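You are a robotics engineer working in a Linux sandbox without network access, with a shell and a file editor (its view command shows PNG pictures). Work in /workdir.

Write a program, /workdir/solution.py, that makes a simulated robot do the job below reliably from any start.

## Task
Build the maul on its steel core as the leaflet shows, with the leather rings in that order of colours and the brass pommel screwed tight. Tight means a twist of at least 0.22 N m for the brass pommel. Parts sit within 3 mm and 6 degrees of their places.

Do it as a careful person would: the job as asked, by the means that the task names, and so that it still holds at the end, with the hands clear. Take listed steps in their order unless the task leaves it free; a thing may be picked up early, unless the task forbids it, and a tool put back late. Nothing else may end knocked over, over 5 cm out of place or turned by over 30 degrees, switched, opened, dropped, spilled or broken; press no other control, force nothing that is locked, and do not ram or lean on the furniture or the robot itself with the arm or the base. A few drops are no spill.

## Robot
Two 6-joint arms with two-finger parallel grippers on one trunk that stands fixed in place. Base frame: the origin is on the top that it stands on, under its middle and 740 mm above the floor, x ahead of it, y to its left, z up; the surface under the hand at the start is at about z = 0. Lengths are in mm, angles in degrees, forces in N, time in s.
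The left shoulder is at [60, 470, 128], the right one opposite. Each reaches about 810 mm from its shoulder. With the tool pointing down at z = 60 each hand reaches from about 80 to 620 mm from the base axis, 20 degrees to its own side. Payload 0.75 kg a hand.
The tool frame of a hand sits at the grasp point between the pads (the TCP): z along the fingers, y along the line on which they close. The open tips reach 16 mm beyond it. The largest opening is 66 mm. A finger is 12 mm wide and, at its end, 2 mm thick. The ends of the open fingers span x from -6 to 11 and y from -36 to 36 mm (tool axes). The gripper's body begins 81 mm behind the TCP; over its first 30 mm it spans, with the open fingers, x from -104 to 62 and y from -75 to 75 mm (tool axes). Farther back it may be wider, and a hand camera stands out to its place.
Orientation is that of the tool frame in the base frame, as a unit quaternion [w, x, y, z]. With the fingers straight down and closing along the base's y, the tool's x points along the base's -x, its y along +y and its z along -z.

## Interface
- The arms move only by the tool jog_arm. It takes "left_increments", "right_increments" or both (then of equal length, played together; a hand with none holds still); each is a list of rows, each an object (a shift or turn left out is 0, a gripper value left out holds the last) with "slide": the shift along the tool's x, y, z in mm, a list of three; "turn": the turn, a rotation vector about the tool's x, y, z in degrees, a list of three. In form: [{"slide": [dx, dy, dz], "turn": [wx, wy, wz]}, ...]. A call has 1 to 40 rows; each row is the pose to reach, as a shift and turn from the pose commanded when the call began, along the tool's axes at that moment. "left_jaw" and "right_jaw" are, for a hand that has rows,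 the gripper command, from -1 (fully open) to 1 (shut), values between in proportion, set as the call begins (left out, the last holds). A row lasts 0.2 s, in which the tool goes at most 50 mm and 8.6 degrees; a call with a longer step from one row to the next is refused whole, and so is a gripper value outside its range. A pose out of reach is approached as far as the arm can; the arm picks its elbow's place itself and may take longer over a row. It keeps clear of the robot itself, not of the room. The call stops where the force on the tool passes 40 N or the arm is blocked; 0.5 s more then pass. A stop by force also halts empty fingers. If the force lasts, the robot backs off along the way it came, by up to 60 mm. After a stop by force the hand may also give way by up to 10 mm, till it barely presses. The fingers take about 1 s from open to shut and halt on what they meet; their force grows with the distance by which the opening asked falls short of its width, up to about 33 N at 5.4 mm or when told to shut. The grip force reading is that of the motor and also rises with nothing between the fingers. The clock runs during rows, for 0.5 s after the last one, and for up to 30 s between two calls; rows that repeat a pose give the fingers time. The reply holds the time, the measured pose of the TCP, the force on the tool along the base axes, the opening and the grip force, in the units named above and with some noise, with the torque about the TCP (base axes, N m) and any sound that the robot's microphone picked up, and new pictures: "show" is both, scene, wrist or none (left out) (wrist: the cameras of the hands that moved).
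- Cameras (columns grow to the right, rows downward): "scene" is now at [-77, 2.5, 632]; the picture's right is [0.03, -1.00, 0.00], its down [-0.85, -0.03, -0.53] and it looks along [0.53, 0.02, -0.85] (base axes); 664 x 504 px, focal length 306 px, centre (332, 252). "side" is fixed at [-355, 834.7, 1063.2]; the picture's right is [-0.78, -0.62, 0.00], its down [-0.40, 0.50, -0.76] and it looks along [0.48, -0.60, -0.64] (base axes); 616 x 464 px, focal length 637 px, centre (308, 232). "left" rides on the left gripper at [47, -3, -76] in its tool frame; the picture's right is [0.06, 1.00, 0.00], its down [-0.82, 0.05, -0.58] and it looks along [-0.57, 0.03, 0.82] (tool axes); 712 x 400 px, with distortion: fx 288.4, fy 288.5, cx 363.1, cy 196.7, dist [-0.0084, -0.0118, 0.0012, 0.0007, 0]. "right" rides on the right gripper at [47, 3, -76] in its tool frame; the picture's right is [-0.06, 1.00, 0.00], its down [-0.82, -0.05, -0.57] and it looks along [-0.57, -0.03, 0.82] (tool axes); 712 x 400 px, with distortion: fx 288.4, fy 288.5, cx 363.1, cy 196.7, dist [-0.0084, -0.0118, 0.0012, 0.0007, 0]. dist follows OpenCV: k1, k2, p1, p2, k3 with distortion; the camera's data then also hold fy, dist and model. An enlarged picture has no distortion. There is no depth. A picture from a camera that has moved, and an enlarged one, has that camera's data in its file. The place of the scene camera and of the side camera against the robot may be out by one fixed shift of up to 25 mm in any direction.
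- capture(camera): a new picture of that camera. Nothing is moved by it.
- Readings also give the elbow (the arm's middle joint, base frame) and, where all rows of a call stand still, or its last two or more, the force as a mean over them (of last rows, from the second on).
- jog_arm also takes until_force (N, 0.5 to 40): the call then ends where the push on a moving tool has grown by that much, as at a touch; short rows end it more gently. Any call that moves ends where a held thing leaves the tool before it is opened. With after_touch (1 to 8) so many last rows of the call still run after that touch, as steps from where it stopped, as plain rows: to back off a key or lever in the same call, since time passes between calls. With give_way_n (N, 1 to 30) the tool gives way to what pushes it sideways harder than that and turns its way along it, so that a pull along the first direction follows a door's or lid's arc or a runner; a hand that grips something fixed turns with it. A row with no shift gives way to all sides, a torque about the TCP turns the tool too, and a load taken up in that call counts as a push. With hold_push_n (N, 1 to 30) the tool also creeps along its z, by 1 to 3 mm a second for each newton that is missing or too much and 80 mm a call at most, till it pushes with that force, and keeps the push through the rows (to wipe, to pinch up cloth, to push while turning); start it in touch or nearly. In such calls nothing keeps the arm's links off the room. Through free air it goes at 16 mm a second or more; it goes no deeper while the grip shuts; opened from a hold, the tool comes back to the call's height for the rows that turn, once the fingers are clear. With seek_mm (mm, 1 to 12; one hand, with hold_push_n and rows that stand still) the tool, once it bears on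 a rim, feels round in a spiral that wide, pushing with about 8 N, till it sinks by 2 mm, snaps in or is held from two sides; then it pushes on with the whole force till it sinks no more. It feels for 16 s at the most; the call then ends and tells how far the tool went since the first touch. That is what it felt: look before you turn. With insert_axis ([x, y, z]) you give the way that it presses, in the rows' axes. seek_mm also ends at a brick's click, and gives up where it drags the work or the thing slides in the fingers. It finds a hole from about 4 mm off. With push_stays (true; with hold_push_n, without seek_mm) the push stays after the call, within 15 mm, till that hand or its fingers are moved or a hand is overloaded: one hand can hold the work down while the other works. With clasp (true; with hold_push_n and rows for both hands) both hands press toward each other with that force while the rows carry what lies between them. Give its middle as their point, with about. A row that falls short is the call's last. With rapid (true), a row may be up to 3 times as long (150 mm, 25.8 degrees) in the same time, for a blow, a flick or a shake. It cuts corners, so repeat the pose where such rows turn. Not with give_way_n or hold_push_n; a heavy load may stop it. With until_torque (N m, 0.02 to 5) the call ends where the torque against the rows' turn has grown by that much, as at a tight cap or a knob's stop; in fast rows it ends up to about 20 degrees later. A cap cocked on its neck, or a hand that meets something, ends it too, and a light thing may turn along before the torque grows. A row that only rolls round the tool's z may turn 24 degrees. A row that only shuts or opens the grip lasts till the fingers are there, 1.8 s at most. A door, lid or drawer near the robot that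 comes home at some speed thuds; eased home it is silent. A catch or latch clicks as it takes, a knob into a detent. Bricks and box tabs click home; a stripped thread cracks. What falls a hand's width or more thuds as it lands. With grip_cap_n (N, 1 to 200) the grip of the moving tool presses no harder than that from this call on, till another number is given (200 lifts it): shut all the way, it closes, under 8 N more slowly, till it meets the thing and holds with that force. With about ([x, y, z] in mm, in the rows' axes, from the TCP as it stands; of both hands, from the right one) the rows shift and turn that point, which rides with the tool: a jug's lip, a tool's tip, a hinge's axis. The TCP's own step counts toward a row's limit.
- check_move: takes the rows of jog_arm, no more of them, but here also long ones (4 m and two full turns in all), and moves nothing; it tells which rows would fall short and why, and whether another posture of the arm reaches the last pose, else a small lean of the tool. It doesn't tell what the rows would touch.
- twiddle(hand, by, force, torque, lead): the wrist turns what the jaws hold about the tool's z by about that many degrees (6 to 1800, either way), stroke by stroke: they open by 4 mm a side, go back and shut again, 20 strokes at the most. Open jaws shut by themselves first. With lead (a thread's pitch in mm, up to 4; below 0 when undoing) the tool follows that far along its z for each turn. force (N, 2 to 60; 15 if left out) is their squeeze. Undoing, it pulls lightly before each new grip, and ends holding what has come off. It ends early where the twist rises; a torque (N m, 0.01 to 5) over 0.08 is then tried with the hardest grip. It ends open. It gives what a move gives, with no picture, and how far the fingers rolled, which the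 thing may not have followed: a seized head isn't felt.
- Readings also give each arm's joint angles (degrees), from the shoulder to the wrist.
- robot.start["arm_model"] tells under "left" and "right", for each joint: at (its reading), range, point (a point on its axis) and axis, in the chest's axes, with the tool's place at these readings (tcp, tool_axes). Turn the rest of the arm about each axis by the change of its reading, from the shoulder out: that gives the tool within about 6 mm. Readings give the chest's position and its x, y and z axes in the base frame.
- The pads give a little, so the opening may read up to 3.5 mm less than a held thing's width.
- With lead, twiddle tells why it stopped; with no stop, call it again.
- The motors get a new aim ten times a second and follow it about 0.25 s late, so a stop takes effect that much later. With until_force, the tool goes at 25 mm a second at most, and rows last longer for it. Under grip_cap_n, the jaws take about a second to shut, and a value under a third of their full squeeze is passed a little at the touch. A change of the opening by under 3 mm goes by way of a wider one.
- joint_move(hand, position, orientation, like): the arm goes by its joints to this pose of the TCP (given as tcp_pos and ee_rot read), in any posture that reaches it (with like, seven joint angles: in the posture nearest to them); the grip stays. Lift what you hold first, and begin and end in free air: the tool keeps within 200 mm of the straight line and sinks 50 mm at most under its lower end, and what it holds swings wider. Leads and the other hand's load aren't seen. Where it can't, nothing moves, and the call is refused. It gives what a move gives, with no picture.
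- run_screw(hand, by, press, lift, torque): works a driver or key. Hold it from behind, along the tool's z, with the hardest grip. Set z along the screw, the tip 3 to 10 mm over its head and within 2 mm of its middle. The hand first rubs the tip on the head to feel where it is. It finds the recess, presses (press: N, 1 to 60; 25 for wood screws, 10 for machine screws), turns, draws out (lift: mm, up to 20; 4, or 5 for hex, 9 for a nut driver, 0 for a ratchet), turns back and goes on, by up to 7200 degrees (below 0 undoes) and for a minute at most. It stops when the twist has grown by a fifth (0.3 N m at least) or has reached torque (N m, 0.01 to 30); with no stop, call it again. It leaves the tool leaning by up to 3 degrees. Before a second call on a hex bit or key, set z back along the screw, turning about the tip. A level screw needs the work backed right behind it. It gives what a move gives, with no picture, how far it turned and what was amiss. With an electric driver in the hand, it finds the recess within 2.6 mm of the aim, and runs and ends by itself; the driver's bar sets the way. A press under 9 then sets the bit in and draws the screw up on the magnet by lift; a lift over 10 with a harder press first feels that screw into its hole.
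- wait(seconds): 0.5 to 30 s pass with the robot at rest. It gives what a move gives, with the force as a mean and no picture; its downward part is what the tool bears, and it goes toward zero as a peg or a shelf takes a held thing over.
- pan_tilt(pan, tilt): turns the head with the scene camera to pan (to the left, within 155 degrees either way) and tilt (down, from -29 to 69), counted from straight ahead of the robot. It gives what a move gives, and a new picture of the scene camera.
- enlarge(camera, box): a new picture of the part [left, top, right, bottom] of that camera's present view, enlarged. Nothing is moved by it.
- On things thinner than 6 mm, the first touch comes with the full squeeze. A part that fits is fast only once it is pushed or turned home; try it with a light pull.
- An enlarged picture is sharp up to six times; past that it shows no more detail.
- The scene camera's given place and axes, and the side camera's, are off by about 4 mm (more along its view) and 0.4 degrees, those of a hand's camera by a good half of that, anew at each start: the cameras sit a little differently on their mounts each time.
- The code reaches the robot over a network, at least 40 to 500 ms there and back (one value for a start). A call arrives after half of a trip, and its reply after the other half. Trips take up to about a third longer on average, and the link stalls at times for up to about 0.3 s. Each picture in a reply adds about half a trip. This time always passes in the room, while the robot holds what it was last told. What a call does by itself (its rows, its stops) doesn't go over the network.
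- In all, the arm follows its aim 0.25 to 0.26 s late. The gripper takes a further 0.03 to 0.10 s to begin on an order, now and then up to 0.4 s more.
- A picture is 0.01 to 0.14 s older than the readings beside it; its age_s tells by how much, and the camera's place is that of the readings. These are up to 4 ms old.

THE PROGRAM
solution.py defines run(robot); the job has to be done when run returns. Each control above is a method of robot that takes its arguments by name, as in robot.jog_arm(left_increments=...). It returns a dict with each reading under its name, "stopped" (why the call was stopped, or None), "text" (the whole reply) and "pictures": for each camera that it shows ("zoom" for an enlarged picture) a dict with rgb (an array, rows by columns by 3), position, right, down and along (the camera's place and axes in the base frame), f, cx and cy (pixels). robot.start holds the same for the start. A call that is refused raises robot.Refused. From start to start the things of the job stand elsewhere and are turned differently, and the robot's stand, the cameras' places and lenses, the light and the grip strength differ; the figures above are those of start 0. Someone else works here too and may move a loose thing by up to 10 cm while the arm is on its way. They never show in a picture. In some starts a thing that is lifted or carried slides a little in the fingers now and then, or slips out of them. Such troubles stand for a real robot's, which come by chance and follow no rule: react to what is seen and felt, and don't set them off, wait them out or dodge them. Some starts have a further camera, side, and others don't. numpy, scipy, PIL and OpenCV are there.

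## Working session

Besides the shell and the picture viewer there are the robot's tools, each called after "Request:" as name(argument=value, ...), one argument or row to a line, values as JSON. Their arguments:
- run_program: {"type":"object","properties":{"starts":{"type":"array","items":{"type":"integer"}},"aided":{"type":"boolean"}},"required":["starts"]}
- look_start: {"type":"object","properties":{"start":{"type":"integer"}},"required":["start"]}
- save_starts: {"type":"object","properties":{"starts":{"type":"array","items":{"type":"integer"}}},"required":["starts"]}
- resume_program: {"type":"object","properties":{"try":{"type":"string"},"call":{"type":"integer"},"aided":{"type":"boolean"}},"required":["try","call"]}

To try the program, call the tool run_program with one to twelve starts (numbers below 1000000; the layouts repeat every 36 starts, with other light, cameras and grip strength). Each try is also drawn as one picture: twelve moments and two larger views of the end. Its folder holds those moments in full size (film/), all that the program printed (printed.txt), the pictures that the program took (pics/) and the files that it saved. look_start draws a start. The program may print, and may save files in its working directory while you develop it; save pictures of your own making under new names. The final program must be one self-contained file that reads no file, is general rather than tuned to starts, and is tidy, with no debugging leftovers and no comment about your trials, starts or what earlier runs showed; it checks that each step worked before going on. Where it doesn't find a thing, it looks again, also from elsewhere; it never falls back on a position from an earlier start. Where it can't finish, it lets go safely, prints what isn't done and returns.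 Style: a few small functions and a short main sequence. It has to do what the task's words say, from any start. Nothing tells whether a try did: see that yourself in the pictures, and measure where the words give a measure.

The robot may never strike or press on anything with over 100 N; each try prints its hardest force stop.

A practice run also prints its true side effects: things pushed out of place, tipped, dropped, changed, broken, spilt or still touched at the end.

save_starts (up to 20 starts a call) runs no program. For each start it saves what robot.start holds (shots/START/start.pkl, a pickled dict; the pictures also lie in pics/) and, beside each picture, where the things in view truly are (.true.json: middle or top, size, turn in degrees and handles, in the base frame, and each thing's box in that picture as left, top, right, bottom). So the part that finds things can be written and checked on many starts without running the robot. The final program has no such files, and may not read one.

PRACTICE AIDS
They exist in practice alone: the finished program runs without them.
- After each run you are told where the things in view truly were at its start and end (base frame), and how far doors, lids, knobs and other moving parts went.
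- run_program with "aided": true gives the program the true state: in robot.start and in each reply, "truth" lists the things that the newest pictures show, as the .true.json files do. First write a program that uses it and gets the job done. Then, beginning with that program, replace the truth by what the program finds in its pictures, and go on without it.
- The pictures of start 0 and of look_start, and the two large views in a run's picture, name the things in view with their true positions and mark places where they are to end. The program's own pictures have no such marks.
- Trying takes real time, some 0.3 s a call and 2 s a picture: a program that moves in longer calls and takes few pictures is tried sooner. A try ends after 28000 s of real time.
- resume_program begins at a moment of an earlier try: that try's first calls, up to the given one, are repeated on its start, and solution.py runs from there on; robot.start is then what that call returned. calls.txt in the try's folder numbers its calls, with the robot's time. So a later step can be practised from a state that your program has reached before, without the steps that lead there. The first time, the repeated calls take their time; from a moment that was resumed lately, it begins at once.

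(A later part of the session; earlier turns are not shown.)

Request:
run_program(
  starts=[224,225,226,227,228,229,230,231,232,233,234,235],
)

```text
start 224: the program ran to its end; ended at 1042 s after 572 calls; force stops 0; side effects: none; picture: runs/051_start224/film.png
truly, at the start (base frame, mm): maul head middle [386.0, 263.0, 47.0], turned 47.0 degrees; brass guard middle [210.0, -72.0, 7.0], turned 105.0 degrees; leather grip ring middle [350.0, -78.0, 21.0], turned 119.0 degrees; leather grip ring middle [479.0, -81.0, 16.0], turned -36.0 degrees; leather grip ring middle [210.0, -185.0, 9.0], turned -116.0 degrees; leather grip ring middle [461.0, 199.0, 21.0], turned 76.0 degrees; leather grip ring middle [275.0, -77.0, 21.0], turned 50.0 degrees; leather grip ring middle [341.0, 180.0, 21.0], turned -168.0 degrees; ferrule middle [245.0, 110.0, 14.0], turned -119.0 degrees; brass pommel middle [359.0, -159.0, 23.0], turned 142.0 degrees; maul core middle [360.0, 5.0, 122.0], turned -90.0 degrees; maul kit board middle [360.0, 5.0, 12.0], turned -90.0 degrees; leaflet middle [597.0, 352.0, 133.0], turned -88.0 degrees; polishing cloth middle [355.0, 483.0, 15.0], its own corners [[396.0, 429.0, 1.0], [434.0, 554.0, 1.0], [428.0, 555.0, 1.0], [256.0, 511.0, 1.0]], 36% lying open; polishing cloth middle [381.0, -499.0, 15.0], its own corners [[455.0, -494.0, 1.0], [381.0, -450.0, 8.0], [242.0, -444.0, 1.0], [408.0, -573.0, 1.0]], 32% lying open
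truly, at the end (base frame, mm): maul head middle [360.0, 5.0, 59.0], turned 177.0 degrees; brass guard middle [360.0, 5.0, 101.0], turned 107.0 degrees; leather grip ring middle [360.0, 4.0, 201.0], turned 141.0 degrees; leather grip ring middle [360.0, 5.0, 133.0], turned -10.0 degrees; leather grip ring middle [360.0, 5.0, 150.0], turned 29.0 degrees; leather grip ring middle [360.0, 5.0, 167.0], turned 22.0 degrees; leather grip ring middle [360.0, 5.0, 184.0], turned 47.0 degrees; leather grip ring middle [360.0, 5.0, 116.0], turned -23.0 degrees; ferrule middle [360.0, 5.0, 215.0], turned -24.0 degrees; brass pommel middle [360.0, 5.0, 231.0], turned -31.0 degrees; polishing cloth middle [355.0, 483.0, 15.0], its own corners [[396.0, 429.0, 1.0], [434.0, 554.0, 1.0], [428.0, 555.0, 1.0], [256.0, 511.0, 1.0]], 36% lying open; polishing cloth middle [381.0, -499.0, 15.0], its own corners [[455.0, -494.0, 1.0], [381.0, -450.0, 8.0], [242.0, -444.0, 1.0], [408.0, -573.0, 1.0]], 32% lying open; leaflet middle [597.0, 352.0, 133.0], turned -88.0 degrees; maul core middle [360.0, 5.0, 122.0], turned -92.0 degrees; maul kit board middle [360.0, 5.0, 12.0], turned -90.0 degrees
The maul is built.

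start 225: the program ran to its end; ended at 1190 s after 571 calls; force stops 0; side effects: none; picture: runs/051_start225/film.png
truly, at the start (base frame, mm): maul head middle [164.0, 286.0, 35.0], turned -135.0 degrees; brass guard middle [298.0, -21.0, 19.0], turned 76.0 degrees; leather grip ring middle [313.0, -268.0, 16.0], turned 178.0 degrees; leather grip ring middle [431.0, 166.0, 15.0], turned -90.0 degrees; leather grip ring middle [361.0, -38.0, 21.0], turned 90.0 degrees; leather grip ring middle [381.0, -92.0, 21.0], turned -71.0 degrees; leather grip ring middle [167.0, -173.0, 9.0], turned 127.0 degrees; leather grip ring middle [317.0, 251.0, 21.0], turned 28.0 degrees; ferrule middle [201.0, 202.0, 17.0], turned -99.0 degrees; brass pommel middle [175.0, 125.0, 11.0], turned -61.0 degrees; maul core middle [310.0, 55.0, 122.0], turned -90.0 degrees; maul kit board middle [310.0, 55.0, 12.0], turned -90.0 degrees; leaflet middle [568.0, 324.0, 133.0], turned -94.0 degrees; polishing cloth middle [331.0, -449.0, 15.0], its own corners [[405.0, -444.0, 1.0], [331.0, -400.0, 8.0], [192.0, -394.0, 1.0], [358.0, -523.0, 1.0]], 32% lying open
truly, at the end (base frame, mm): maul head middle [311.0, 55.0, 59.0], turned 86.0 degrees; brass guard middle [310.0, 55.0, 101.0], turned 106.0 degrees; leather grip ring middle [310.0, 55.0, 201.0], turned 80.0 degrees; leather grip ring middle [310.0, 55.0, 133.0], turned -139.0 degrees; leather grip ring middle [310.0, 55.0, 150.0], turned 120.0 degrees; leather grip ring middle [310.0, 55.0, 167.0], turned -29.0 degrees; leather grip ring middle [310.0, 55.0, 184.0], turned 131.0 degrees; leather grip ring middle [311.0, 55.0, 116.0], turned -140.0 degrees; ferrule middle [310.0, 55.0, 215.0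], turned 112.0 degrees; brass pommel middle [310.0, 55.0, 231.0], turned -157.0 degrees; polishing cloth middle [305.0, 533.0, 15.0], its own corners [[346.0, 479.0, 1.0], [384.0, 604.0, 1.0], [378.0, 605.0, 1.0], [206.0, 561.0, 1.0]], 36% lying open; polishing cloth middle [331.0, -449.0, 15.0], its own corners [[405.0, -444.0, 1.0], [331.0, -400.0, 8.0], [192.0, -394.0, 1.0], [358.0, -523.0, 1.0]], 32% lying open; leaflet middle [568.0, 324.0, 133.0], turned -94.0 degrees; maul core middle [310.0, 55.0, 122.0], turned -91.0 degrees; maul kit board middle [310.0, 55.0, 12.0], turned -90.0 degrees
The maul is built.

start 226: the program ran to its end; ended at 1044 s after 561 calls; force stops 0; side effects: none; picture: runs/051_start226/film.png
truly, at the start (base frame, mm): maul head middle [269.0, 42.0, 47.0], turned 46.0 degrees; brass guard middle [266.0, -285.0, 19.0], turned 18.0 degrees; leather grip ring middle [224.0, -174.0, 9.0], turned -92.0 degrees; leather grip ring middle [481.0, 211.0, 15.0], turned 72.0 degrees; leather grip ring middle [324.0, -356.0, 15.0], turned -110.0 degrees; leather grip ring middle [302.0, 264.0, 16.0], turned 32.0 degrees; leather grip ring middle [490.0, -193.0, 9.0], turned 41.0 degrees; leather grip ring middle [290.0, -147.0, 21.0], turned -168.0 degrees; ferrule middle [214.0, 208.0, 5.0], turned -20.0 degrees; brass pommel middle [368.0, -237.0, 23.0], turned -117.0 degrees; maul core middle [360.0, -45.0, 122.0], turned -90.0 degrees; maul kit board middle [360.0, -45.0, 12.0], turned -90.0 degrees; polishing cloth middle [381.0, -549.0, 15.0], its own corners [[456.0, -544.0, 1.0], [381.0, -500.0, 8.0], [242.0, -494.0, 1.0], [408.0, -623.0, 1.0]], 32% lying open; leaflet middle [628.0, 254.0, 133.0],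 turned -88.0 degrees
truly, at the end (base frame, mm): maul head middle [359.0, -46.0, 59.0], turned 50.0 degrees; brass guard middle [359.0, -46.0, 101.0], turned 167.0 degrees; leather grip ring middle [360.0, -45.0, 201.0], turned 118.0 degrees; leather grip ring middle [359.0, -45.0, 133.0], turned 11.0 degrees; leather grip ring middle [360.0, -45.0, 150.0], turned 51.0 degrees; leather grip ring middle [360.0, -45.0, 167.0], turned -133.0 degrees; leather grip ring middle [360.0, -45.0, 184.0], turned 70.0 degrees; leather grip ring middle [359.0, -46.0, 116.0], turned 91.0 degrees; ferrule middle [360.0, -45.0, 215.0], turned -139.0 degrees; brass pommel middle [359.0, -45.0, 231.0], turned 2.0 degrees; polishing cloth middle [355.0, 433.0, 15.0], its own corners [[396.0, 379.0, 1.0], [434.0, 504.0, 1.0], [428.0, 505.0, 1.0], [255.0, 462.0, 1.0]], 36% lying open; polishing cloth middle [381.0, -549.0, 15.0], its own corners [[456.0, -544.0, 1.0], [381.0, -500.0, 8.0], [242.0, -494.0, 1.0], [408.0, -623.0, 1.0]], 32% lying open; maul core middle [359.0, -45.0, 122.0], turned -92.0 degrees; leaflet middle [628.0, 254.0, 133.0], turned -88.0 degrees; maul kit board middle [359.0, -45.0, 12.0], turned -90.0 degrees
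The maul is built.

start 227: the program ran to its end; ended at 1059 s after 591 calls; force stops 0; side effects: none; picture: runs/051_start227/film.png
truly, at the start (base frame, mm): maul head middle [225.0, 127.0, 47.0], turned -3.0 degrees; brass guard middle [410.0, -321.0, 19.0], turned 125.0 degrees; leather grip ring middle [270.0, -103.0, 21.0], turned -3.0 degrees; leather grip ring middle [446.0, -122.0, 9.0], turned -1.0 degrees; leather grip ring middle [404.0, -200.0, 21.0], turned 177.0 degrees; leather grip ring middle [343.0, -151.0, 21.0], turned 45.0 degrees; leather grip ring middle [160.0, -197.0, 9.0], turned -102.0 degrees; leather grip ring middle [172.0, -97.0, 9.0], turned 103.0 degrees; ferrule middle [325.0, 312.0, 5.0], turned -57.0 degrees; brass pommel middle [402.0, 29.0, 23.0], turned -41.0 degrees; maul core middle [310.0, -45.0, 122.0], turned -90.0 degrees; maul kit board middle [310.0, -45.0, 12.0], turned -90.0 degrees; leaflet middle [575.0, 272.0, 133.0], turned -89.0 degrees; polishing cloth middle [305.0, 433.0, 15.0], its own corners [[346.0, 379.0, 1.0], [384.0, 504.0, 1.0], [378.0, 505.0, 1.0], [205.0, 461.0, 1.0]], 36% lying open
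truly, at the end (base frame, mm): maul head middle [310.0, -45.0, 59.0], turned -17.0 degrees; brass guard middle [310.0, -45.0, 101.0], turned 3.0 degrees; leather grip ring middle [310.0, -44.0, 201.0], turned 16.0 degrees; leather grip ring middle [310.0, -45.0, 133.0], turned 21.0 degrees; leather grip ring middle [310.0, -45.0, 150.0], turned -159.0 degrees; leather grip ring middle [310.0, -45.0, 167.0], turned 56.0 degrees; leather grip ring middle [310.0, -45.0, 184.0], turned 92.0 degrees; leather grip ring middle [310.0, -44.0, 116.0], turned 135.0 degrees; ferrule middle [310.0, -44.0, 215.0], turned 117.0 degrees; brass pommel middle [310.0, -45.0, 231.0], turned -113.0 degrees; polishing cloth middle [305.0, 433.0, 15.0], its own corners [[346.0, 379.0, 1.0], [384.0, 504.0, 1.0], [378.0, 505.0, 1.0], [205.0, 461.0, 1.0]], 36% lying open; polishing cloth middle [331.0, -549.0, 15.0], its own corners [[406.0, -544.0, 1.0], [331.0, -500.0, 8.0], [192.0, -494.0, 1.0], [358.0, -623.0, 1.0]], 32% lying open; maul core middle [310.0, -45.0, 122.0], turned -92.0 degrees; leaflet middle [575.0, 272.0, 133.0], turned -89.0 degrees; maul kit board middle [310.0, -45.0, 12.0], turned -90.0 degrees
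The maul is built.

start 228: the program ran to its end; ended at 1086 s after 584 calls; force stops 0; side effects: none; picture: runs/051_start228/film.png
truly, at the start (base frame, mm): maul head middle [131.0, 169.0, 26.0], turned 98.0 degrees; brass guard middle [186.0, -187.0, 14.0], turned 18.0 degrees; leather grip ring middle [332.0, -233.0, 21.0], turned 80.0 degrees; leather grip ring middle [340.0, 124.0, 21.0], turned -20.0 degrees; leather grip ring middle [447.0, -74.0, 9.0], turned 60.0 degrees; leather grip ring middle [361.0, 381.0, 9.0], turned 87.0 degrees; leather grip ring middle [241.0, -97.0, 21.0], turned -153.0 degrees; leather grip ring middle [347.0, 279.0, 21.0], turned -112.0 degrees; ferrule middle [366.0, 211.0, 17.0], turned 135.0 degrees; brass pommel middle [318.0, -116.0, 23.0], turned 88.0 degrees; maul core middle [310.0, 55.0, 122.0], turned -90.0 degrees; maul kit board middle [310.0, 55.0, 12.0], turned -90.0 degrees; leaflet middle [584.0, 317.0, 133.0], turned -92.0 degrees; polishing cloth middle [331.0, -449.0, 15.0], its own corners [[405.0, -444.0, 1.0], [331.0, -400.0, 8.0], [192.0, -394.0, 1.0], [358.0, -523.0, 1.0]], 32% lying open
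truly, at the end (base frame, mm): maul head middle [310.0, 55.0, 59.0], turned 147.0 degrees; brass guard middle [310.0, 55.0, 101.0], turned -137.0 degrees; leather grip ring middle [310.0, 54.0, 116.0], turned -111.0 degrees; leather grip ring middle [310.0, 54.0, 133.0], turned -22.0 degrees; leather grip ring middle [310.0, 55.0, 150.0], turned 98.0 degrees; leather grip ring middle [310.0, 55.0, 167.0], turned -85.0 degrees; leather grip ring middle [310.0, 54.0, 184.0], turned -136.0 degrees; leather grip ring middle [310.0, 54.0, 201.0], turned 67.0 degrees; ferrule middle [310.0, 54.0, 215.0], turned 115.0 degrees; brass pommel middle [310.0, 55.0, 231.0], turned 61.0 degrees; polishing cloth middle [305.0, 533.0, 15.0], its own corners [[346.0, 479.0, 1.0], [384.0, 604.0, 1.0], [378.0, 605.0, 1.0], [206.0, 561.0, 1.0]], 36% lying open; polishing cloth middle [331.0, -449.0, 15.0], its own corners [[405.0, -444.0, 1.0], [331.0, -400.0, 8.0], [192.0, -394.0, 1.0], [358.0, -523.0, 1.0]], 32% lying open; maul core middle [310.0, 55.0, 122.0], turned -92.0 degrees; leaflet middle [584.0, 317.0, 133.0], turned -92.0 degrees; maul kit board middle [310.0, 55.0, 12.0], turned -90.0 degrees
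The maul is built.

start 229: the program ran to its end; ended at 1118 s after 601 calls; force stops 0; side effects: none; picture: runs/051_start229/film.png
truly, at the start (base frame, mm): maul head middle [216.0, 226.0, 35.0], turned -87.0 degrees; brass guard middle [368.0, -281.0, 19.0], turned -70.0 degrees; leather grip ring middle [239.0, -252.0, 15.0], turned 13.0 degrees; leather grip ring middle [392.0, -142.0, 21.0], turned -62.0 degrees; leather grip ring middle [300.0, -242.0, 21.0], turned -168.0 degrees; leather grip ring middle [480.0, -5.0, 16.0], turned -162.0 degrees; leather grip ring middle [292.0, -67.0, 21.0], turned 38.0 degrees; leather grip ring middle [367.0, 224.0, 21.0], turned 17.0 degrees; ferrule middle [175.0, -57.0, 5.0], turned 155.0 degrees; brass pommel middle [495.0, -157.0, 11.0], turned -13.0 degrees; polishing cloth middle [355.0, 483.0, 15.0], its own corners [[396.0, 429.0, 1.0], [434.0, 554.0, 1.0], [428.0, 555.0, 1.0], [256.0, 511.0, 1.0]], 36% lying open; leaflet middle [589.0, 379.0, 133.0], turned -89.0 degrees; maul core middle [360.0, 5.0, 122.0], turned -90.0 degrees; polishing cloth middle [381.0, -499.0, 15.0], its own corners [[455.0, -494.0, 1.0], [381.0, -450.0, 8.0], [242.0, -444.0, 1.0], [408.0, -573.0, 1.0]], 32% lying open; maul kit board middle [360.0, 5.0, 12.0], turned -90.0 degrees
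truly, at the end (base frame, mm): maul head middle [361.0, 5.0, 59.0], turned 68.0 degrees; brass guard middle [360.0, 5.0, 101.0], turned 105.0 degrees; leather grip ring middle [360.0, 4.0, 201.0], turned -121.0 degrees; leather grip ring middle [360.0, 4.0, 133.0], turned -75.0 degrees; leather grip ring middle [361.0, 5.0, 150.0], turned -4.0 degrees; leather grip ring middle [360.0, 4.0, 167.0], turned -140.0 degrees; leather grip ring middle [360.0, 4.0, 184.0], turned 10.0 degrees; leather grip ring middle [360.0, 4.0, 116.0], turned -163.0 degrees; ferrule middle [360.0, 4.0, 215.0], turned -165.0 degrees; brass pommel middle [360.0, 5.0, 231.0], turned -26.0 degrees; polishing cloth middle [355.0, 483.0, 15.0], its own corners [[396.0, 429.0, 1.0], [434.0, 554.0, 1.0], [428.0, 555.0, 1.0], [256.0, 511.0, 1.0]], 36% lying open; polishing cloth middle [381.0, -499.0, 15.0], its own corners [[455.0, -494.0, 1.0], [381.0, -450.0, 8.0], [242.0, -444.0, 1.0], [408.0, -573.0, 1.0]], 32% lying open; leaflet middle [589.0, 379.0, 133.0], turned -89.0 degrees; maul core middle [360.0, 5.0, 122.0], turned -90.0 degrees; maul kit board middle [360.0, 5.0, 12.0], turned -90.0 degrees
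The maul is built.

start 230: the program ran to its end; ended at 1061 s after 625 calls; force stops 1, the hardest at 40 N; side effects: none; picture: runs/051_start230/film.png
truly, at the start (base frame, mm): maul head middle [389.0, 122.0, 47.0], turned -2.0 degrees; brass guard middle [420.0, -234.0, 19.0], turned 142.0 degrees; leather grip ring middle [334.0, -241.0, 21.0], turned -141.0 degrees; leather grip ring middle [453.0, 85.0, 21.0], turned 89.0 degrees; leather grip ring middle [289.0, -180.0, 21.0], turned -42.0 degrees; leather grip ring middle [509.0, 83.0, 9.0], turned 79.0 degrees; leather grip ring middle [386.0, -163.0, 21.0], turned 12.0 degrees; leather grip ring middle [349.0, 212.0, 21.0], turned 90.0 degrees; ferrule middle [421.0, 347.0, 17.0], turned -88.0 degrees; brass pommel middle [467.0, -25.0, 23.0], turned -165.0 degrees; maul core middle [360.0, 55.0, 122.0], turned -90.0 degrees; maul kit board middle [360.0, 55.0, 12.0], turned -90.0 degrees; polishing cloth middle [381.0, -449.0, 15.0], its own corners [[456.0, -444.0, 1.0], [381.0, -400.0, 8.0], [242.0, -394.0, 1.0], [408.0, -523.0, 1.0]], 32% lying open
truly, at the end (base frame, mm): maul head middle [360.0, 55.0, 59.0], turned 16.0 degrees; brass guard middle [360.0, 55.0, 101.0], turned 35.0 degrees; leather grip ring middle [360.0, 55.0, 201.0], turned 82.0 degrees; leather grip ring middle [360.0, 55.0, 133.0], turned 103.0 degrees; leather grip ring middle [360.0, 55.0, 150.0], turned -57.0 degrees; leather grip ring middle [360.0, 55.0, 167.0], turned 55.0 degrees; leather grip ring middle [360.0, 55.0, 184.0], turned -104.0 degrees; leather grip ring middle [360.0, 55.0, 116.0], turned -136.0 degrees; ferrule middle [360.0, 55.0, 215.0], turned 84.0 degrees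; brass pommel middle [360.0, 55.0, 231.0], turned 156.0 degrees; polishing cloth middle [354.0, 533.0, 15.0], its own corners [[396.0, 479.0, 1.0], [434.0, 604.0, 1.0], [428.0, 605.0, 1.0], [255.0, 562.0, 1.0]], 36% lying open; polishing cloth middle [381.0, -449.0, 15.0], its own corners [[456.0, -444.0, 1.0], [381.0, -400.0, 8.0], [242.0, -394.0, 1.0], [408.0, -523.0, 1.0]], 32% lying open; leaflet middle [615.0, 389.0, 133.0], turned -96.0 degrees; maul core middle [360.0, 55.0, 122.0], turned -92.0 degrees; maul kit board middle [360.0, 55.0, 12.0], turned -90.0 degrees
Setback: the leather ring is not where it was.
The maul is built.

start 231: the program ran to its end; ended at 1332 s after 667 calls; force stops 0; side effects: none; picture: runs/051_start231/film.png
truly, at the start (base frame, mm): maul head middle [183.0, 300.0, 26.0], turned 88.0 degrees; brass guard middle [370.0, -99.0, 19.0], turned -116.0 degrees; leather grip ring middle [438.0, -56.0, 21.0], turned 143.0 degrees; leather grip ring middle [313.0, -180.0, 21.0], turned -49.0 degrees; leather grip ring middle [261.0, -112.0, 21.0], turned 0.0 degrees; leather grip ring middle [315.0, 315.0, 16.0], turned -147.0 degrees; leather grip ring middle [452.0, -209.0, 21.0], turned 86.0 degrees; leather grip ring middle [469.0, 178.0, 21.0], turned 19.0 degrees; ferrule middle [299.0, 35.0, 17.0], turned -114.0 degrees; brass pommel middle [425.0, 12.0, 23.0], turned 130.0 degrees; maul core middle [360.0, 5.0, 122.0], turned -90.0 degrees; maul kit board middle [360.0, 5.0, 12.0], turned -90.0 degrees; leaflet middle [629.0, 257.0, 133.0], turned -88.0 degrees; polishing cloth middle [381.0, -499.0, 15.0], its own corners [[455.0, -494.0, 1.0], [381.0, -450.0, 8.0], [242.0, -444.0, 1.0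], [408.0, -573.0, 1.0]], 32% lying open; polishing cloth middle [355.0, 483.0, 15.0], its own corners [[396.0, 429.0, 1.0], [434.0, 554.0, 1.0], [428.0, 555.0, 1.0], [256.0, 511.0, 1.0]], 36% lying open
truly, at the end (base frame, mm): maul head middle [360.0, 6.0, 59.0], turned 64.0 degrees; brass guard middle [360.0, 6.0, 101.0], turned 165.0 degrees; leather grip ring middle [359.0, 5.0, 201.0], turned 138.0 degrees; leather grip ring middle [360.0, 6.0, 133.0], turned -167.0 degrees; leather grip ring middle [359.0, 5.0, 150.0], turned 11.0 degrees; leather grip ring middle [360.0, 6.0, 167.0], turned 69.0 degrees; leather grip ring middle [360.0, 6.0, 184.0], turned 83.0 degrees; leather grip ring middle [360.0, 6.0, 116.0], turned 9.0 degrees; ferrule middle [360.0, 5.0, 215.0], turned -144.0 degrees; brass pommel middle [360.0, 5.0, 231.0], turned 109.0 degrees; polishing cloth middle [355.0, 483.0, 15.0], its own corners [[396.0, 429.0, 1.0], [434.0, 554.0, 1.0], [428.0, 555.0, 1.0], [256.0, 511.0, 1.0]], 36% lying open; polishing cloth middle [381.0, -499.0, 15.0], its own corners [[455.0, -494.0, 1.0], [381.0, -450.0, 8.0], [242.0, -444.0, 1.0], [408.0, -573.0, 1.0]], 32% lying open; maul core middle [360.0, 5.0, 122.0], turned -92.0 degrees; leaflet middle [629.0, 257.0, 133.0], turned -88.0 degrees; maul kit board middle [360.0, 5.0, 12.0], turned -90.0 degrees
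The maul is built.

start 232: the program ran to its end; ended at 1077 s after 624 calls; force stops 0; side effects: none; picture: runs/051_start232/film.png
truly, at the start (base frame, mm): maul head middle [376.0, 307.0, 47.0], turned -179.0 degrees; brass guard middle [481.0, -33.0, 15.0], turned -137.0 degrees; leather grip ring middle [437.0, 64.0, 21.0], turned 46.0 degrees; leather grip ring middle [371.0, -23.0, 21.0], turned 27.0 degrees; leather grip ring middle [242.0, 182.0, 17.0], turned -111.0 degrees; leather grip ring middle [469.0, 140.0, 21.0], turned 172.0 degrees; leather grip ring middle [378.0, 112.0, 21.0], turned 51.0 degrees; leather grip ring middle [217.0, 283.0, 9.0], turned 175.0 degrees; ferrule middle [398.0, -89.0, 17.0], turned 45.0 degrees; brass pommel middle [461.0, -143.0, 23.0], turned -105.0 degrees; maul core middle [360.0, 55.0, 122.0], turned -90.0 degrees; maul kit board middle [360.0, 55.0, 12.0], turned -90.0 degrees; leaflet middle [620.0, 426.0, 133.0], turned -91.0 degrees; polishing cloth middle [354.0, 533.0, 15.0], its own corners [[396.0, 479.0, 1.0], [434.0, 604.0, 1.0], [428.0, 605.0, 1.0], [255.0, 562.0, 1.0]], 36% lying open
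truly, at the end (base frame, mm): maul head middle [360.0, 55.0, 59.0], turned -5.0 degrees; brass guard middle [360.0, 55.0, 101.0], turned -113.0 degrees; leather grip ring middle [359.0, 55.0, 116.0], turned 99.0 degrees; leather grip ring middle [360.0, 55.0, 133.0], turned -14.0 degrees; leather grip ring middle [359.0, 55.0, 150.0], turned 1.0 degrees; leather grip ring middle [360.0, 55.0, 167.0], turned 151.0 degrees; leather grip ring middle [359.0, 55.0, 184.0], turned 93.0 degrees; leather grip ring middle [359.0, 55.0, 201.0], turned 32.0 degrees; ferrule middle [359.0, 55.0, 215.0], turned 83.0 degrees; brass pommel middle [360.0, 55.0, 231.0], turned 133.0 degrees; polishing cloth middle [354.0, 533.0, 15.0], its own corners [[396.0, 479.0, 1.0], [434.0, 604.0, 1.0], [428.0, 605.0, 1.0], [255.0, 562.0, 1.0]], 36% lying open; polishing cloth middle [381.0, -449.0, 15.0], its own corners [[456.0, -444.0, 1.0], [381.0, -400.0, 8.0], [242.0, -394.0, 1.0], [408.0, -523.0, 1.0]], 32% lying open; maul core middle [360.0, 55.0, 122.0], turned -90.0 degrees; leaflet middle [620.0, 426.0, 133.0], turned -91.0 degrees; maul kit board middle [360.0, 55.0, 12.0], turned -90.0 degrees
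Setback: the leather ring is not where it was.
The maul is built.

start 233: the program ran to its end; ended at 1456 s after 689 calls; force stops 0; side effects: none; picture: runs/051_start233/film.png
truly, at the start (base frame, mm): maul head middle [469.0, 340.0, 40.0], turned 161.0 degrees; brass guard middle [189.0, -4.0, 15.0], turned 121.0 degrees; leather grip ring middle [432.0, -187.0, 15.0], turned -63.0 degrees; leather grip ring middle [393.0, 79.0, 21.0], turned -145.0 degrees; leather grip ring middle [211.0, -147.0, 21.0], turned 175.0 degrees; leather grip ring middle [309.0, 364.0, 16.0], turned 173.0 degrees; leather grip ring middle [292.0, 132.0, 21.0], turned 10.0 degrees; leather grip ring middle [182.0, 148.0, 9.0], turned 86.0 degrees; ferrule middle [218.0, 359.0, 15.0], turned 84.0 degrees; brass pommel middle [325.0, -34.0, 23.0], turned -179.0 degrees; maul core middle [310.0, 55.0, 122.0], turned -90.0 degrees; maul kit board middle [310.0, 55.0, 12.0], turned -90.0 degrees; leaflet middle [588.0, 382.0, 133.0], turned -88.0 degrees; polishing cloth middle [305.0, 533.0, 15.0], its own corners [[346.0, 479.0, 1.0], [384.0, 604.0, 1.0], [378.0, 605.0, 1.0], [206.0, 561.0, 1.0]], 36% lying open
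truly, at the end (base frame, mm): maul head middle [310.0, 55.0, 59.0], turned -166.0 degrees; brass guard middle [310.0, 55.0, 101.0], turned -8.0 degrees; leather grip ring middle [310.0, 55.0, 201.0], turned -11.0 degrees; leather grip ring middle [310.0, 55.0, 133.0], turned -95.0 degrees; leather grip ring middle [310.0, 56.0, 150.0], turned -170.0 degrees; leather grip ring middle [310.0, 56.0, 167.0], turned 19.0 degrees; leather grip ring middle [310.0, 56.0, 184.0], turned 85.0 degrees; leather grip ring middle [311.0, 55.0, 116.0], turned -157.0 degrees; ferrule middle [310.0, 55.0, 215.0], turned -75.0 degrees; brass pommel middle [310.0, 55.0, 231.0], turned 120.0 degrees; polishing cloth middle [305.0, 533.0, 15.0], its own corners [[346.0, 479.0, 1.0], [384.0, 604.0, 1.0], [378.0, 605.0, 1.0], [206.0, 561.0, 1.0]], 36% lying open; polishing cloth middle [331.0, -449.0, 15.0], its own corners [[405.0, -444.0, 1.0], [331.0, -400.0, 8.0], [192.0, -394.0, 1.0], [358.0, -523.0, 1.0]], 32% lying open; maul core middle [310.0, 55.0, 122.0], turned -91.0 degrees; leaflet middle [588.0, 382.0, 133.0], turned -88.0 degrees; maul kit board middle [310.0, 55.0, 12.0], turned -90.0 degrees
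The maul is built.

start 234: the program ran to its end; ended at 1123 s after 617 calls; force stops 0; side effects: none; picture: runs/051_start234/film.png
truly, at the start (base frame, mm): maul head middle [452.0, 17.0, 35.0], turned -21.0 degrees; brass guard middle [165.0, -196.0, 7.0], turned 135.0 degrees; leather grip ring middle [397.0, 165.0, 21.0], turned -95.0 degrees; leather grip ring middle [217.0, 121.0, 21.0], turned -51.0 degrees; leather grip ring middle [413.0, -194.0, 21.0], turned 51.0 degrees; leather grip ring middle [162.0, 160.0, 9.0], turned 3.0 degrees; leather grip ring middle [233.0, -280.0, 9.0], turned -22.0 degrees; leather grip ring middle [162.0, 44.0, 9.0], turned 135.0 degrees; ferrule middle [278.0, -51.0, 17.0], turned 0.0 degrees; brass pommel middle [434.0, -86.0, 17.0], turned 74.0 degrees; maul core middle [310.0, 55.0, 122.0], turned -90.0 degrees; maul kit board middle [310.0, 55.0, 12.0], turned -90.0 degrees; polishing cloth middle [331.0, -449.0, 15.0], its own corners [[406.0, -444.0, 1.0], [331.0, -400.0, 8.0], [192.0, -394.0, 1.0], [358.0, -523.0, 1.0]], 32% lying open
truly, at the end (base frame, mm): maul head middle [309.0, 55.0, 59.0], turned -11.0 degrees; brass guard middle [309.0, 55.0, 101.0], turned 150.0 degrees; leather grip ring middle [309.0, 55.0, 116.0], turned -116.0 degrees; leather grip ring middle [309.0, 55.0, 133.0], turned -48.0 degrees; leather grip ring middle [310.0, 55.0, 150.0], turned -43.0 degrees; leather grip ring middle [310.0, 55.0, 167.0], turned -12.0 degrees; leather grip ring middle [310.0, 55.0, 184.0], turned 139.0 degrees; leather grip ring middle [309.0, 55.0, 201.0], turned 160.0 degrees; ferrule middle [309.0, 55.0, 215.0], turned -53.0 degrees; brass pommel middle [310.0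, 55.0, 231.0], turned 106.0 degrees; polishing cloth middle [304.0, 533.0, 15.0], its own corners [[346.0, 479.0, 1.0], [384.0, 604.0, 1.0], [378.0, 605.0, 1.0], [205.0, 561.0, 1.0]], 36% lying open; polishing cloth middle [331.0, -449.0, 15.0], its own corners [[406.0, -444.0, 1.0], [331.0, -400.0, 8.0], [192.0, -394.0, 1.0], [358.0, -523.0, 1.0]], 32% lying open; leaflet middle [558.0, 424.0, 133.0], turned -87.0 degrees; maul core middle [310.0, 55.0, 122.0], turned -92.0 degrees; maul kit board middle [310.0, 55.0, 12.0], turned -90.0 degrees
Setback: the brass guard slipped out of the fingers.
Setback: the brass pommel slipped out of the fingers.
The maul is built.

start 235: the program ran to its end; ended at 1442 s after 611 calls; force stops 0; side effects: none; picture: runs/051_start235/film.png
truly, at the start (base frame, mm): maul head middle [303.0, 301.0, 26.0], turned 176.0 degrees; brass guard middle [430.0, -101.0, 15.0], turned 16.0 degrees; leather grip ring middle [412.0, 13.0, 21.0], turned -56.0 degrees; leather grip ring middle [401.0, 95.0, 21.0], turned -85.0 degrees; leather grip ring middle [336.0, -105.0, 21.0], turned 156.0 degrees; leather grip ring middle [163.0, -1.0, 9.0], turned -133.0 degrees; leather grip ring middle [334.0, -314.0, 21.0], turned 10.0 degrees; leather grip ring middle [444.0, 155.0, 9.0], turned -15.0 degrees; ferrule middle [349.0, 149.0, 17.0], turned -171.0 degrees; brass pommel middle [239.0, 23.0, 23.0], turned 29.0 degrees; maul core middle [310.0, -45.0, 122.0], turned -90.0 degrees; maul kit board middle [310.0, -45.0, 12.0], turned -90.0 degrees; leaflet middle [581.0, 262.0, 133.0], turned -89.0 degrees; polishing cloth middle [305.0, 433.0, 15.0], its own corners [[346.0, 379.0, 1.0], [384.0, 504.0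, 1.0], [378.0, 505.0, 1.0], [205.0, 461.0, 1.0]], 36% lying open
truly, at the end (base frame, mm): maul head middle [310.0, -45.0, 59.0], turned -105.0 degrees; brass guard middle [310.0, -45.0, 101.0], turned 32.0 degrees; leather grip ring middle [310.0, -45.0, 201.0], turned -69.0 degrees; leather grip ring middle [310.0, -45.0, 133.0], turned -81.0 degrees; leather grip ring middle [310.0, -45.0, 150.0], turned 74.0 degrees; leather grip ring middle [310.0, -45.0, 167.0], turned -171.0 degrees; leather grip ring middle [310.0, -45.0, 184.0], turned -108.0 degrees; leather grip ring middle [310.0, -45.0, 116.0], turned -67.0 degrees; ferrule middle [310.0, -45.0, 215.0], turned 42.0 degrees; brass pommel middle [310.0, -45.0, 231.0], turned -2.0 degrees; polishing cloth middle [305.0, 433.0, 15.0], its own corners [[346.0, 379.0, 1.0], [384.0, 504.0, 1.0], [378.0, 505.0, 1.0], [205.0, 461.0, 1.0]], 36% lying open; polishing cloth middle [331.0, -549.0, 15.0], its own corners [[406.0, -544.0, 1.0], [331.0, -500.0, 8.0], [192.0, -494.0, 1.0], [358.0, -623.0, 1.0]], 32% lying open; maul core middle [310.0, -45.0, 122.0], turned -92.0 degrees; leaflet middle [581.0, 262.0, 133.0], turned -89.0 degrees; maul kit board middle [310.0, -45.0, 12.0], turned -90.0 degrees
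Setback: the brass guard is not where it was.
Setback: the ferrule slipped out of the fingers.
The maul is built.
```

```bash
cd /workdir && md5sum solution.py solution_050.py && ls runs | tail -30 && ls runs/051_start230 && cat runs/051_start230/printed.txt | tail -40
```

```text
ae506aace79c9c9c74feefa63b73ecdf  solution.py
ae506aace79c9c9c74feefa63b73ecdf  solution_050.py
049_start130
049_start133
049_start21
049_start24
049_start27
049_start28
050_start216
050_start217
050_start218
050_start219
050_start220
050_start221
050_start222
050_start223
050_start32
050_start33
050_start34
050_start35
051_start224
051_start225
051_start226
051_start227
051_start228
051_start229
051_start230
051_start231
051_start232
051_start233
051_start234
051_start235
calls.txt
film
film.png
pics
printed.txt
solution.py
Setback: the leather ring is not where it was.
The maul is built.
```

```bash
cd /workdir && grep -n -i -E "stop|force" runs/051_start230/calls.txt | cut -c1-220 | head -60; wc -l runs/051_start230/calls.txt
```

```text
625 runs/051_start230/calls.txt
```

```bash
cd /workdir && head -20 runs/051_start230/calls.txt | cut -c1-260; ls runs/051_start230/film; ls runs/051_start230/pics | wc -l; awk '{print $0}' runs/051_start230/calls.txt | cut -c1-120 | awk '{print $3,$4}' | sort | uniq -c | sort -rn | head
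```

```text
1 0.1 s enlarge
2 1.4 s jog_arm
3 5.2 s jog_arm
4 5.2 s enlarge
5 6.5 s jog_arm
6 10.5 s jog_arm
7 11.6 s pan_tilt
8 11.7 s enlarge
9 12.2 s enlarge
10 12.8 s enlarge
11 13.2 s enlarge
12 14.1 s enlarge
13 14.5 s enlarge
14 14.7 s enlarge
15 16.5 s enlarge
16 18.3 s enlarge
17 20.1 s enlarge
18 21.8 s enlarge
19 23.5 s enlarge
20 25.3 s enlarge
00_0s.png
01_29s.png
02_78s.png
03_134s.png
04_188s.png
05_262s.png
06_362s.png
07_503s.png
08_658s.png
09_812s.png
10_954s.png
11_1061s.png
422
    418 s jog_arm
    206 s enlarge
      1 s pan_tilt
```

View /workdir/runs/051_start230/film.png

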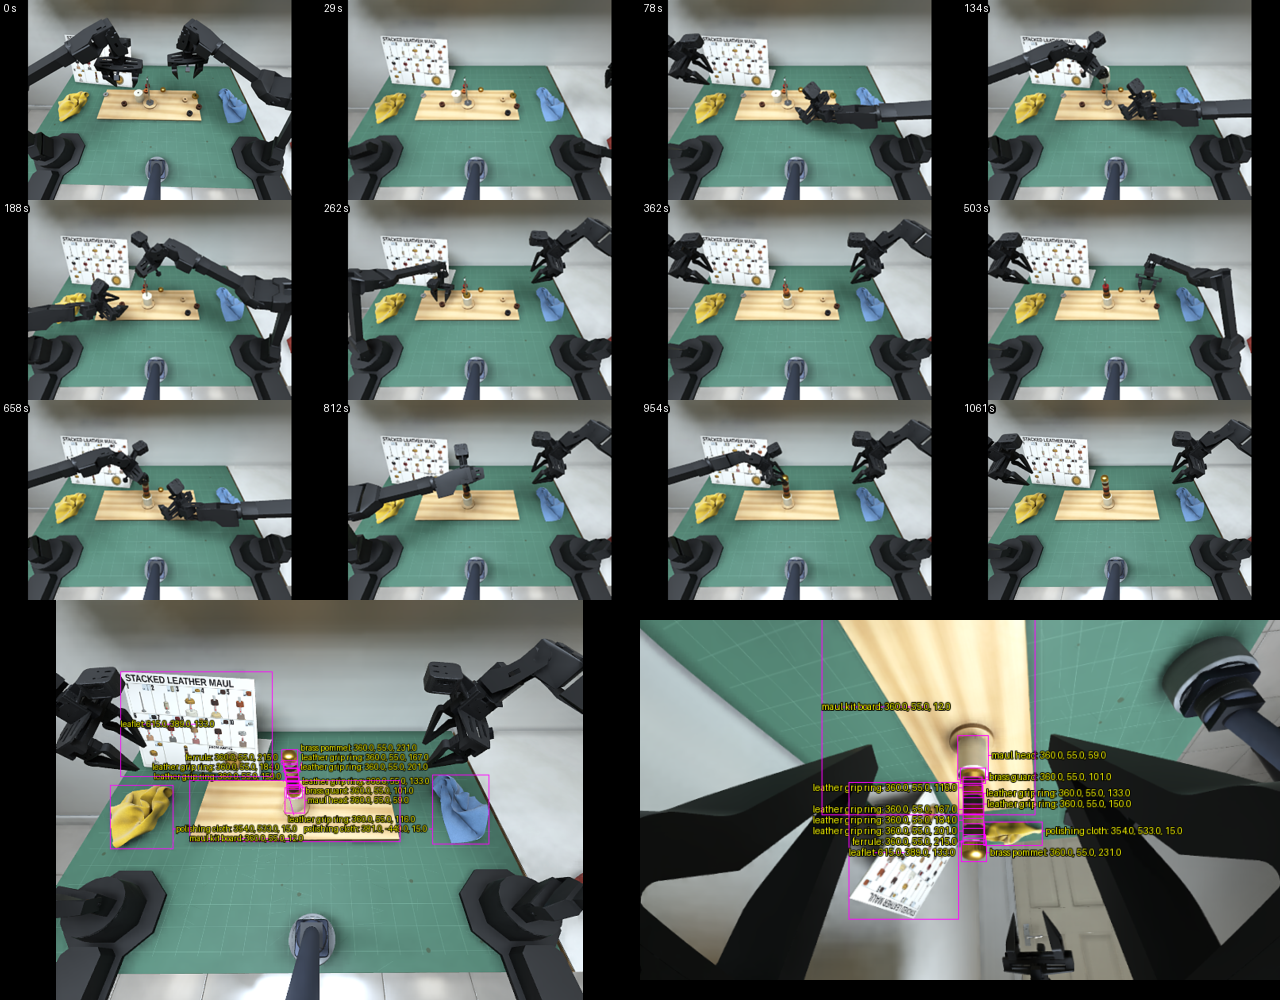

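```bash
cd /workdir && ls src dev | head -80; grep -n "stopped" solution.py; cat dev/logw.py; cat dev/mk.sh
```

```text
dev:
a1.py
a2.py
a3.py
aid.py
boardmove.py
chk.py
drops.py
dv.py
e1.py
e2.py
e3.py
e4.py
e5.py
e6.py
e7.py
e8.py
e9.py
ed.py
fake.py
geom.py
kin0.py
lib0.py
logw.py
mk.sh
mkx.py
mont.py
p1.py
p2.py
p3.py
prof.py
q1.py
q2.py
q3.py
q4.py
s1.py
s2.py
s3.py
s4.py
s5.py
s6.py
s7.py
s8.py
show.py
show2.py
sv.py
t1.py
t2.py
t3.py
t5.py
t6.py
t7.py
tb.py
tips.py
tips2.py
tw.py
vis0.py
x0.py
x1.py
x2.py
x3.py
x4.py
x5.py
xs.py

src:
10_base.py
20_shapes.py
30_view.py
40_arm.py
42_hand.py
50_find.py
60_work.py
90_main.py
451:        self.opening, self.load, self.source, self.stopped = OPEN, None, None, None
521:        self.aim, self.stopped = self.aim @ steps[-1], reply["stopped"]
522:        if self.stopped or "out of reach" in reply["text"]:
529:        return not self.stopped
630:        """Goes to the goal round the obstacles, and once more slowly if it is stopped."""
1336:    twist = np.inf if "torque" in (hand.stopped or "") else hand.reading("ft_torque")[2]


# ---- development logging
import re, pickle, time, sys, traceback
np.set_printoptions(precision=1, suppress=True, linewidth=220)
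G = {'t': 0, 'n': 0, 'truth': [], 'pic': 0, 'cam': ''}
NAMES = {'head': 'maul head', 'leather ring': 'leather grip ring'}
def log(*a):
    with open('log.txt', 'a') as f: print(f"{G['n']:4d} {G['t']:6.1f}", *a, file=f)
def save(view, things, text):
    im = view.rgb.copy()
    for t, col in zip(things, itertools.cycle([(255, 0, 255), (0, 255, 255), (255, 255, 0)])):
        for u, v in view.outline(t, 40)[1]:
            if 0 <= u < im.shape[1] - 1 and 0 <= v < im.shape[0] - 1: cv2.circle(im, (int(u * 16), int(v * 16)), 14, col, -1, cv2.LINE_AA, 4)
    G['pic'] += 1; text = f"{G['pic']} {text}"
    cv2.putText(im, text, (3, 22), 0, .8, (0, 0, 0), 4); cv2.putText(im, text, (3, 22), 0, .8, (255, 255, 0), 2)
    cv2.imwrite(f"d{G['pic']:03d}.jpg", im[..., ::-1])
def core():
    c = [t for t in G['truth'] if t['name'] == 'maul core']
    return f"core tilt {c[0].get('tilt')}" if c else ''
def _call(self, control, _f=Rig.call, **k):
    if control == 'joint_move': log('   PIN')
    try: r = _f(self, control, **k)
    except self.robot.Refused as e: log('   REFUSED', e); raise
    G['n'] += 1; G['t'] = r.get('t', G['t'])
    if control == 'enlarge': G['truth'] = r.get('truth') or []; G['cam'] = k['camera']
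    if r.get('stopped'): log('   STOP', r['stopped'][:150], [s for s in ('left', 'right') if s + '_increments' in k])
    for l in r.get('text', '').splitlines():
        if control != 'enlarge' and not re.match(r'(t|left_[\w ]+|right_[\w ]+|chest \w+|head pan, tilt|\w+ joints allow.*|stops so far):|stopped', l): log('   TEXT', l[:200])
    return r
Rig.call = _call
def find(view, thing, reach, tilt_doubt, _f=find):
    t0 = time.process_time(); s = _f(view, thing, reach, tilt_doubt); name = getattr(thing.shape, 'name', 'tip')
    who = sys._getframe(1).f_code.co_name + '<' + sys._getframe(2).f_code.co_name
    tr = [t for t in G['truth'] if t['name'] == NAMES.get(name, name) and 'centre' in t]; e = ''
    if tr:
        t = min(tr, key=lambda t: norm(at(s.pose) - t['centre'])); e = f"true {np.array(t['centre'])} tilt {t.get('tilt')}"
    save(view, [s], f"{G['cam']} {name} {s.score:.2f}")
    if KEEP: pickle.dump((cv2.imencode('.png', view.rgb)[1], view.pose, view.focal, view.centre, name, thing.pose, s.pose, reach, tilt_doubt, who, G['truth'], len(G['b'].stack) if 'b' in G else 0), open(f"v{G['pic']:03d}.pkl", 'wb'))
    log(f"     d{G['pic']:03d} {who} {G['cam']} {name} {s.score:.2f} exp {at(thing.pose)} off {at(s.pose) - at(thing.pose)} {tilt_between(s.pose, thing.pose):.1f}", e, core(), f'{time.process_time() - t0:.1f}s')
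    return s
def wrap(owner, name, after):
    f = owner[name] if isinstance(owner, dict) else getattr(owner, name)
    def g(*a, **k):
        try: r = f(*a, **k)
        except Setback as e: log('  SETBACK in', name, e); raise
        m = after(r, *a, **k)
        if m: log(' ', name, *m)
        return r
    owner.__setitem__(name, g) if isinstance(owner, dict) else setattr(owner, name, g)
def _survey(r, b, cam):
    G['b'] = b
    return (getattr(cam, 'side', 'head'), cam if isinstance(cam, int) else 200, b.tip, len(b.finds), {s: (at(p.pose).round().astype(int).tolist(), round(np.degrees(np.arccos(axis_of(p.pose)[2]))), round(float(b.merit({p.shape: p}, s)), 1)) for s, p in b.loose().items()})
wrap(Bench, 'survey', _survey); wrap(Bench, 'survey_from', _survey)
wrap(Bench, 'check_stack', lambda r, b: (r, len(b.stack), core()))
wrap(Bench, 'core_axis', lambda r, b: (r[:2]*57.3, b.step, core()))
wrap(Hand, 'learn_sag', lambda r, h, *a: (h.side, h.sags[-1][0].round(), h.sags[-1][1]))
wrap(Hand, 'grip', lambda r, h, o: (h.side, o, r, h.reading('finger_force')))
wrap(Hand, 'settle', lambda r, h, goal, within, shares=0, point=PAD: (h.side, r, (carry(goal, point) - carry(h.pose(), point))[0], f'{tilt_between(goal, h.pose()):.1f}'))
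def _travel(r, h, goal, *a):
    e = at(h.pose()) - at(goal); t = norm(turn_of(h.pose() @ inv(goal)))
    return (norm(e) > 10 or t > 2) and ('OFF', h.side, e, round(t, 1))
wrap(Hand, 'travel', _travel)
g = globals()
wrap(g, 'find_fingers', lambda r, h: (h.side, r, at(h.lens_fix)))
wrap(g, 'get_set', lambda b, r: (b.tip, at(b.leaflet.pose)))
wrap(g, 'plan_grasp', lambda r, b, p: ('=====', len(b.stack), p.shape.name, r[0].side, r[0].joints(r[1]).round(), 'lean', round(np.degrees(np.arccos(abs(axis_of(r[1]) @ axis_of(p.pose)))))))
wrap(g, 'check_load', lambda r, h: (at(mouth_of(h.load)), axis_of(mouth_of(h.load)) * 57.3))
wrap(g, 'sight_over_core', lambda r, b, h: (at(mouth_of(h.load)), axis_of(mouth_of(h.load)) * 57.3, 'now', at(h.held().pose)))
wrap(g, 'sight_pommel', lambda r, b, h, gap: (round(gap, 1), '->', round(r[1], 1)))
wrap(g, 'enter', lambda r, b, h, aside: (r, aside, at(h.pose() @ mouth_of(h.load)) - b.tip, h.reading('wrist_force')))
wrap(g, 'thread', lambda r, b, h: (at(h.pose()) - (*b.tip[:2], b.top), h.reading('wrist_force')))
wrap(g, 'swivel_to', lambda r, b, h, gap, end, pace=0, **k: k and (r, end, h.reading('ft_torque').round(2).tolist(), h.reading('wrist_force')))
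def yaws(h):
    if not h.rig.robot.start.get('truth'): return ''
    tr = h.rig.robot.capture(camera=h.side).get('truth') or []; G['n'] += 1
    return [(t['name'][-7:], t.get('yaw'), t.get('tilt')) for t in tr if t['name'] in ('brass pommel', 'ferrule', 'maul core')]
wrap(g, 'stroke', lambda r, b, h, gap, sweep: (sweep < 100 or np.isinf(r)) and (sweep, r, yaws(h)))
def _post(r, b):
    global TIGHT
    h = min(b.hands, key=lambda hand: norm(b.tip - hand.shoulder))
    if POST and h.rig.robot.start.get('truth'):
        log('  POST'); TIGHT = 2
        for k in range(2): stroke(b, h, 0, 16)
wrap(g, 'screw_down', _post)
POST = True
for n in ('next_part', 'pick', 'stand_back', 'screw_down', 'standing_place', 'right_core'): wrap(g, n, lambda *a: ('ok',))
def run(robot, _f=run):
    t0 = time.time()
    try: _f(robot)
    except Exception: log(traceback.format_exc()); print('CRASH')
    log('END real', round(time.time() - t0), 'cpu', round(time.process_time()))
KEEP = True
#!/bin/sh
cd /workdir && cat src/*.py "$@" > solution.py && python3 -c "import solution"
```

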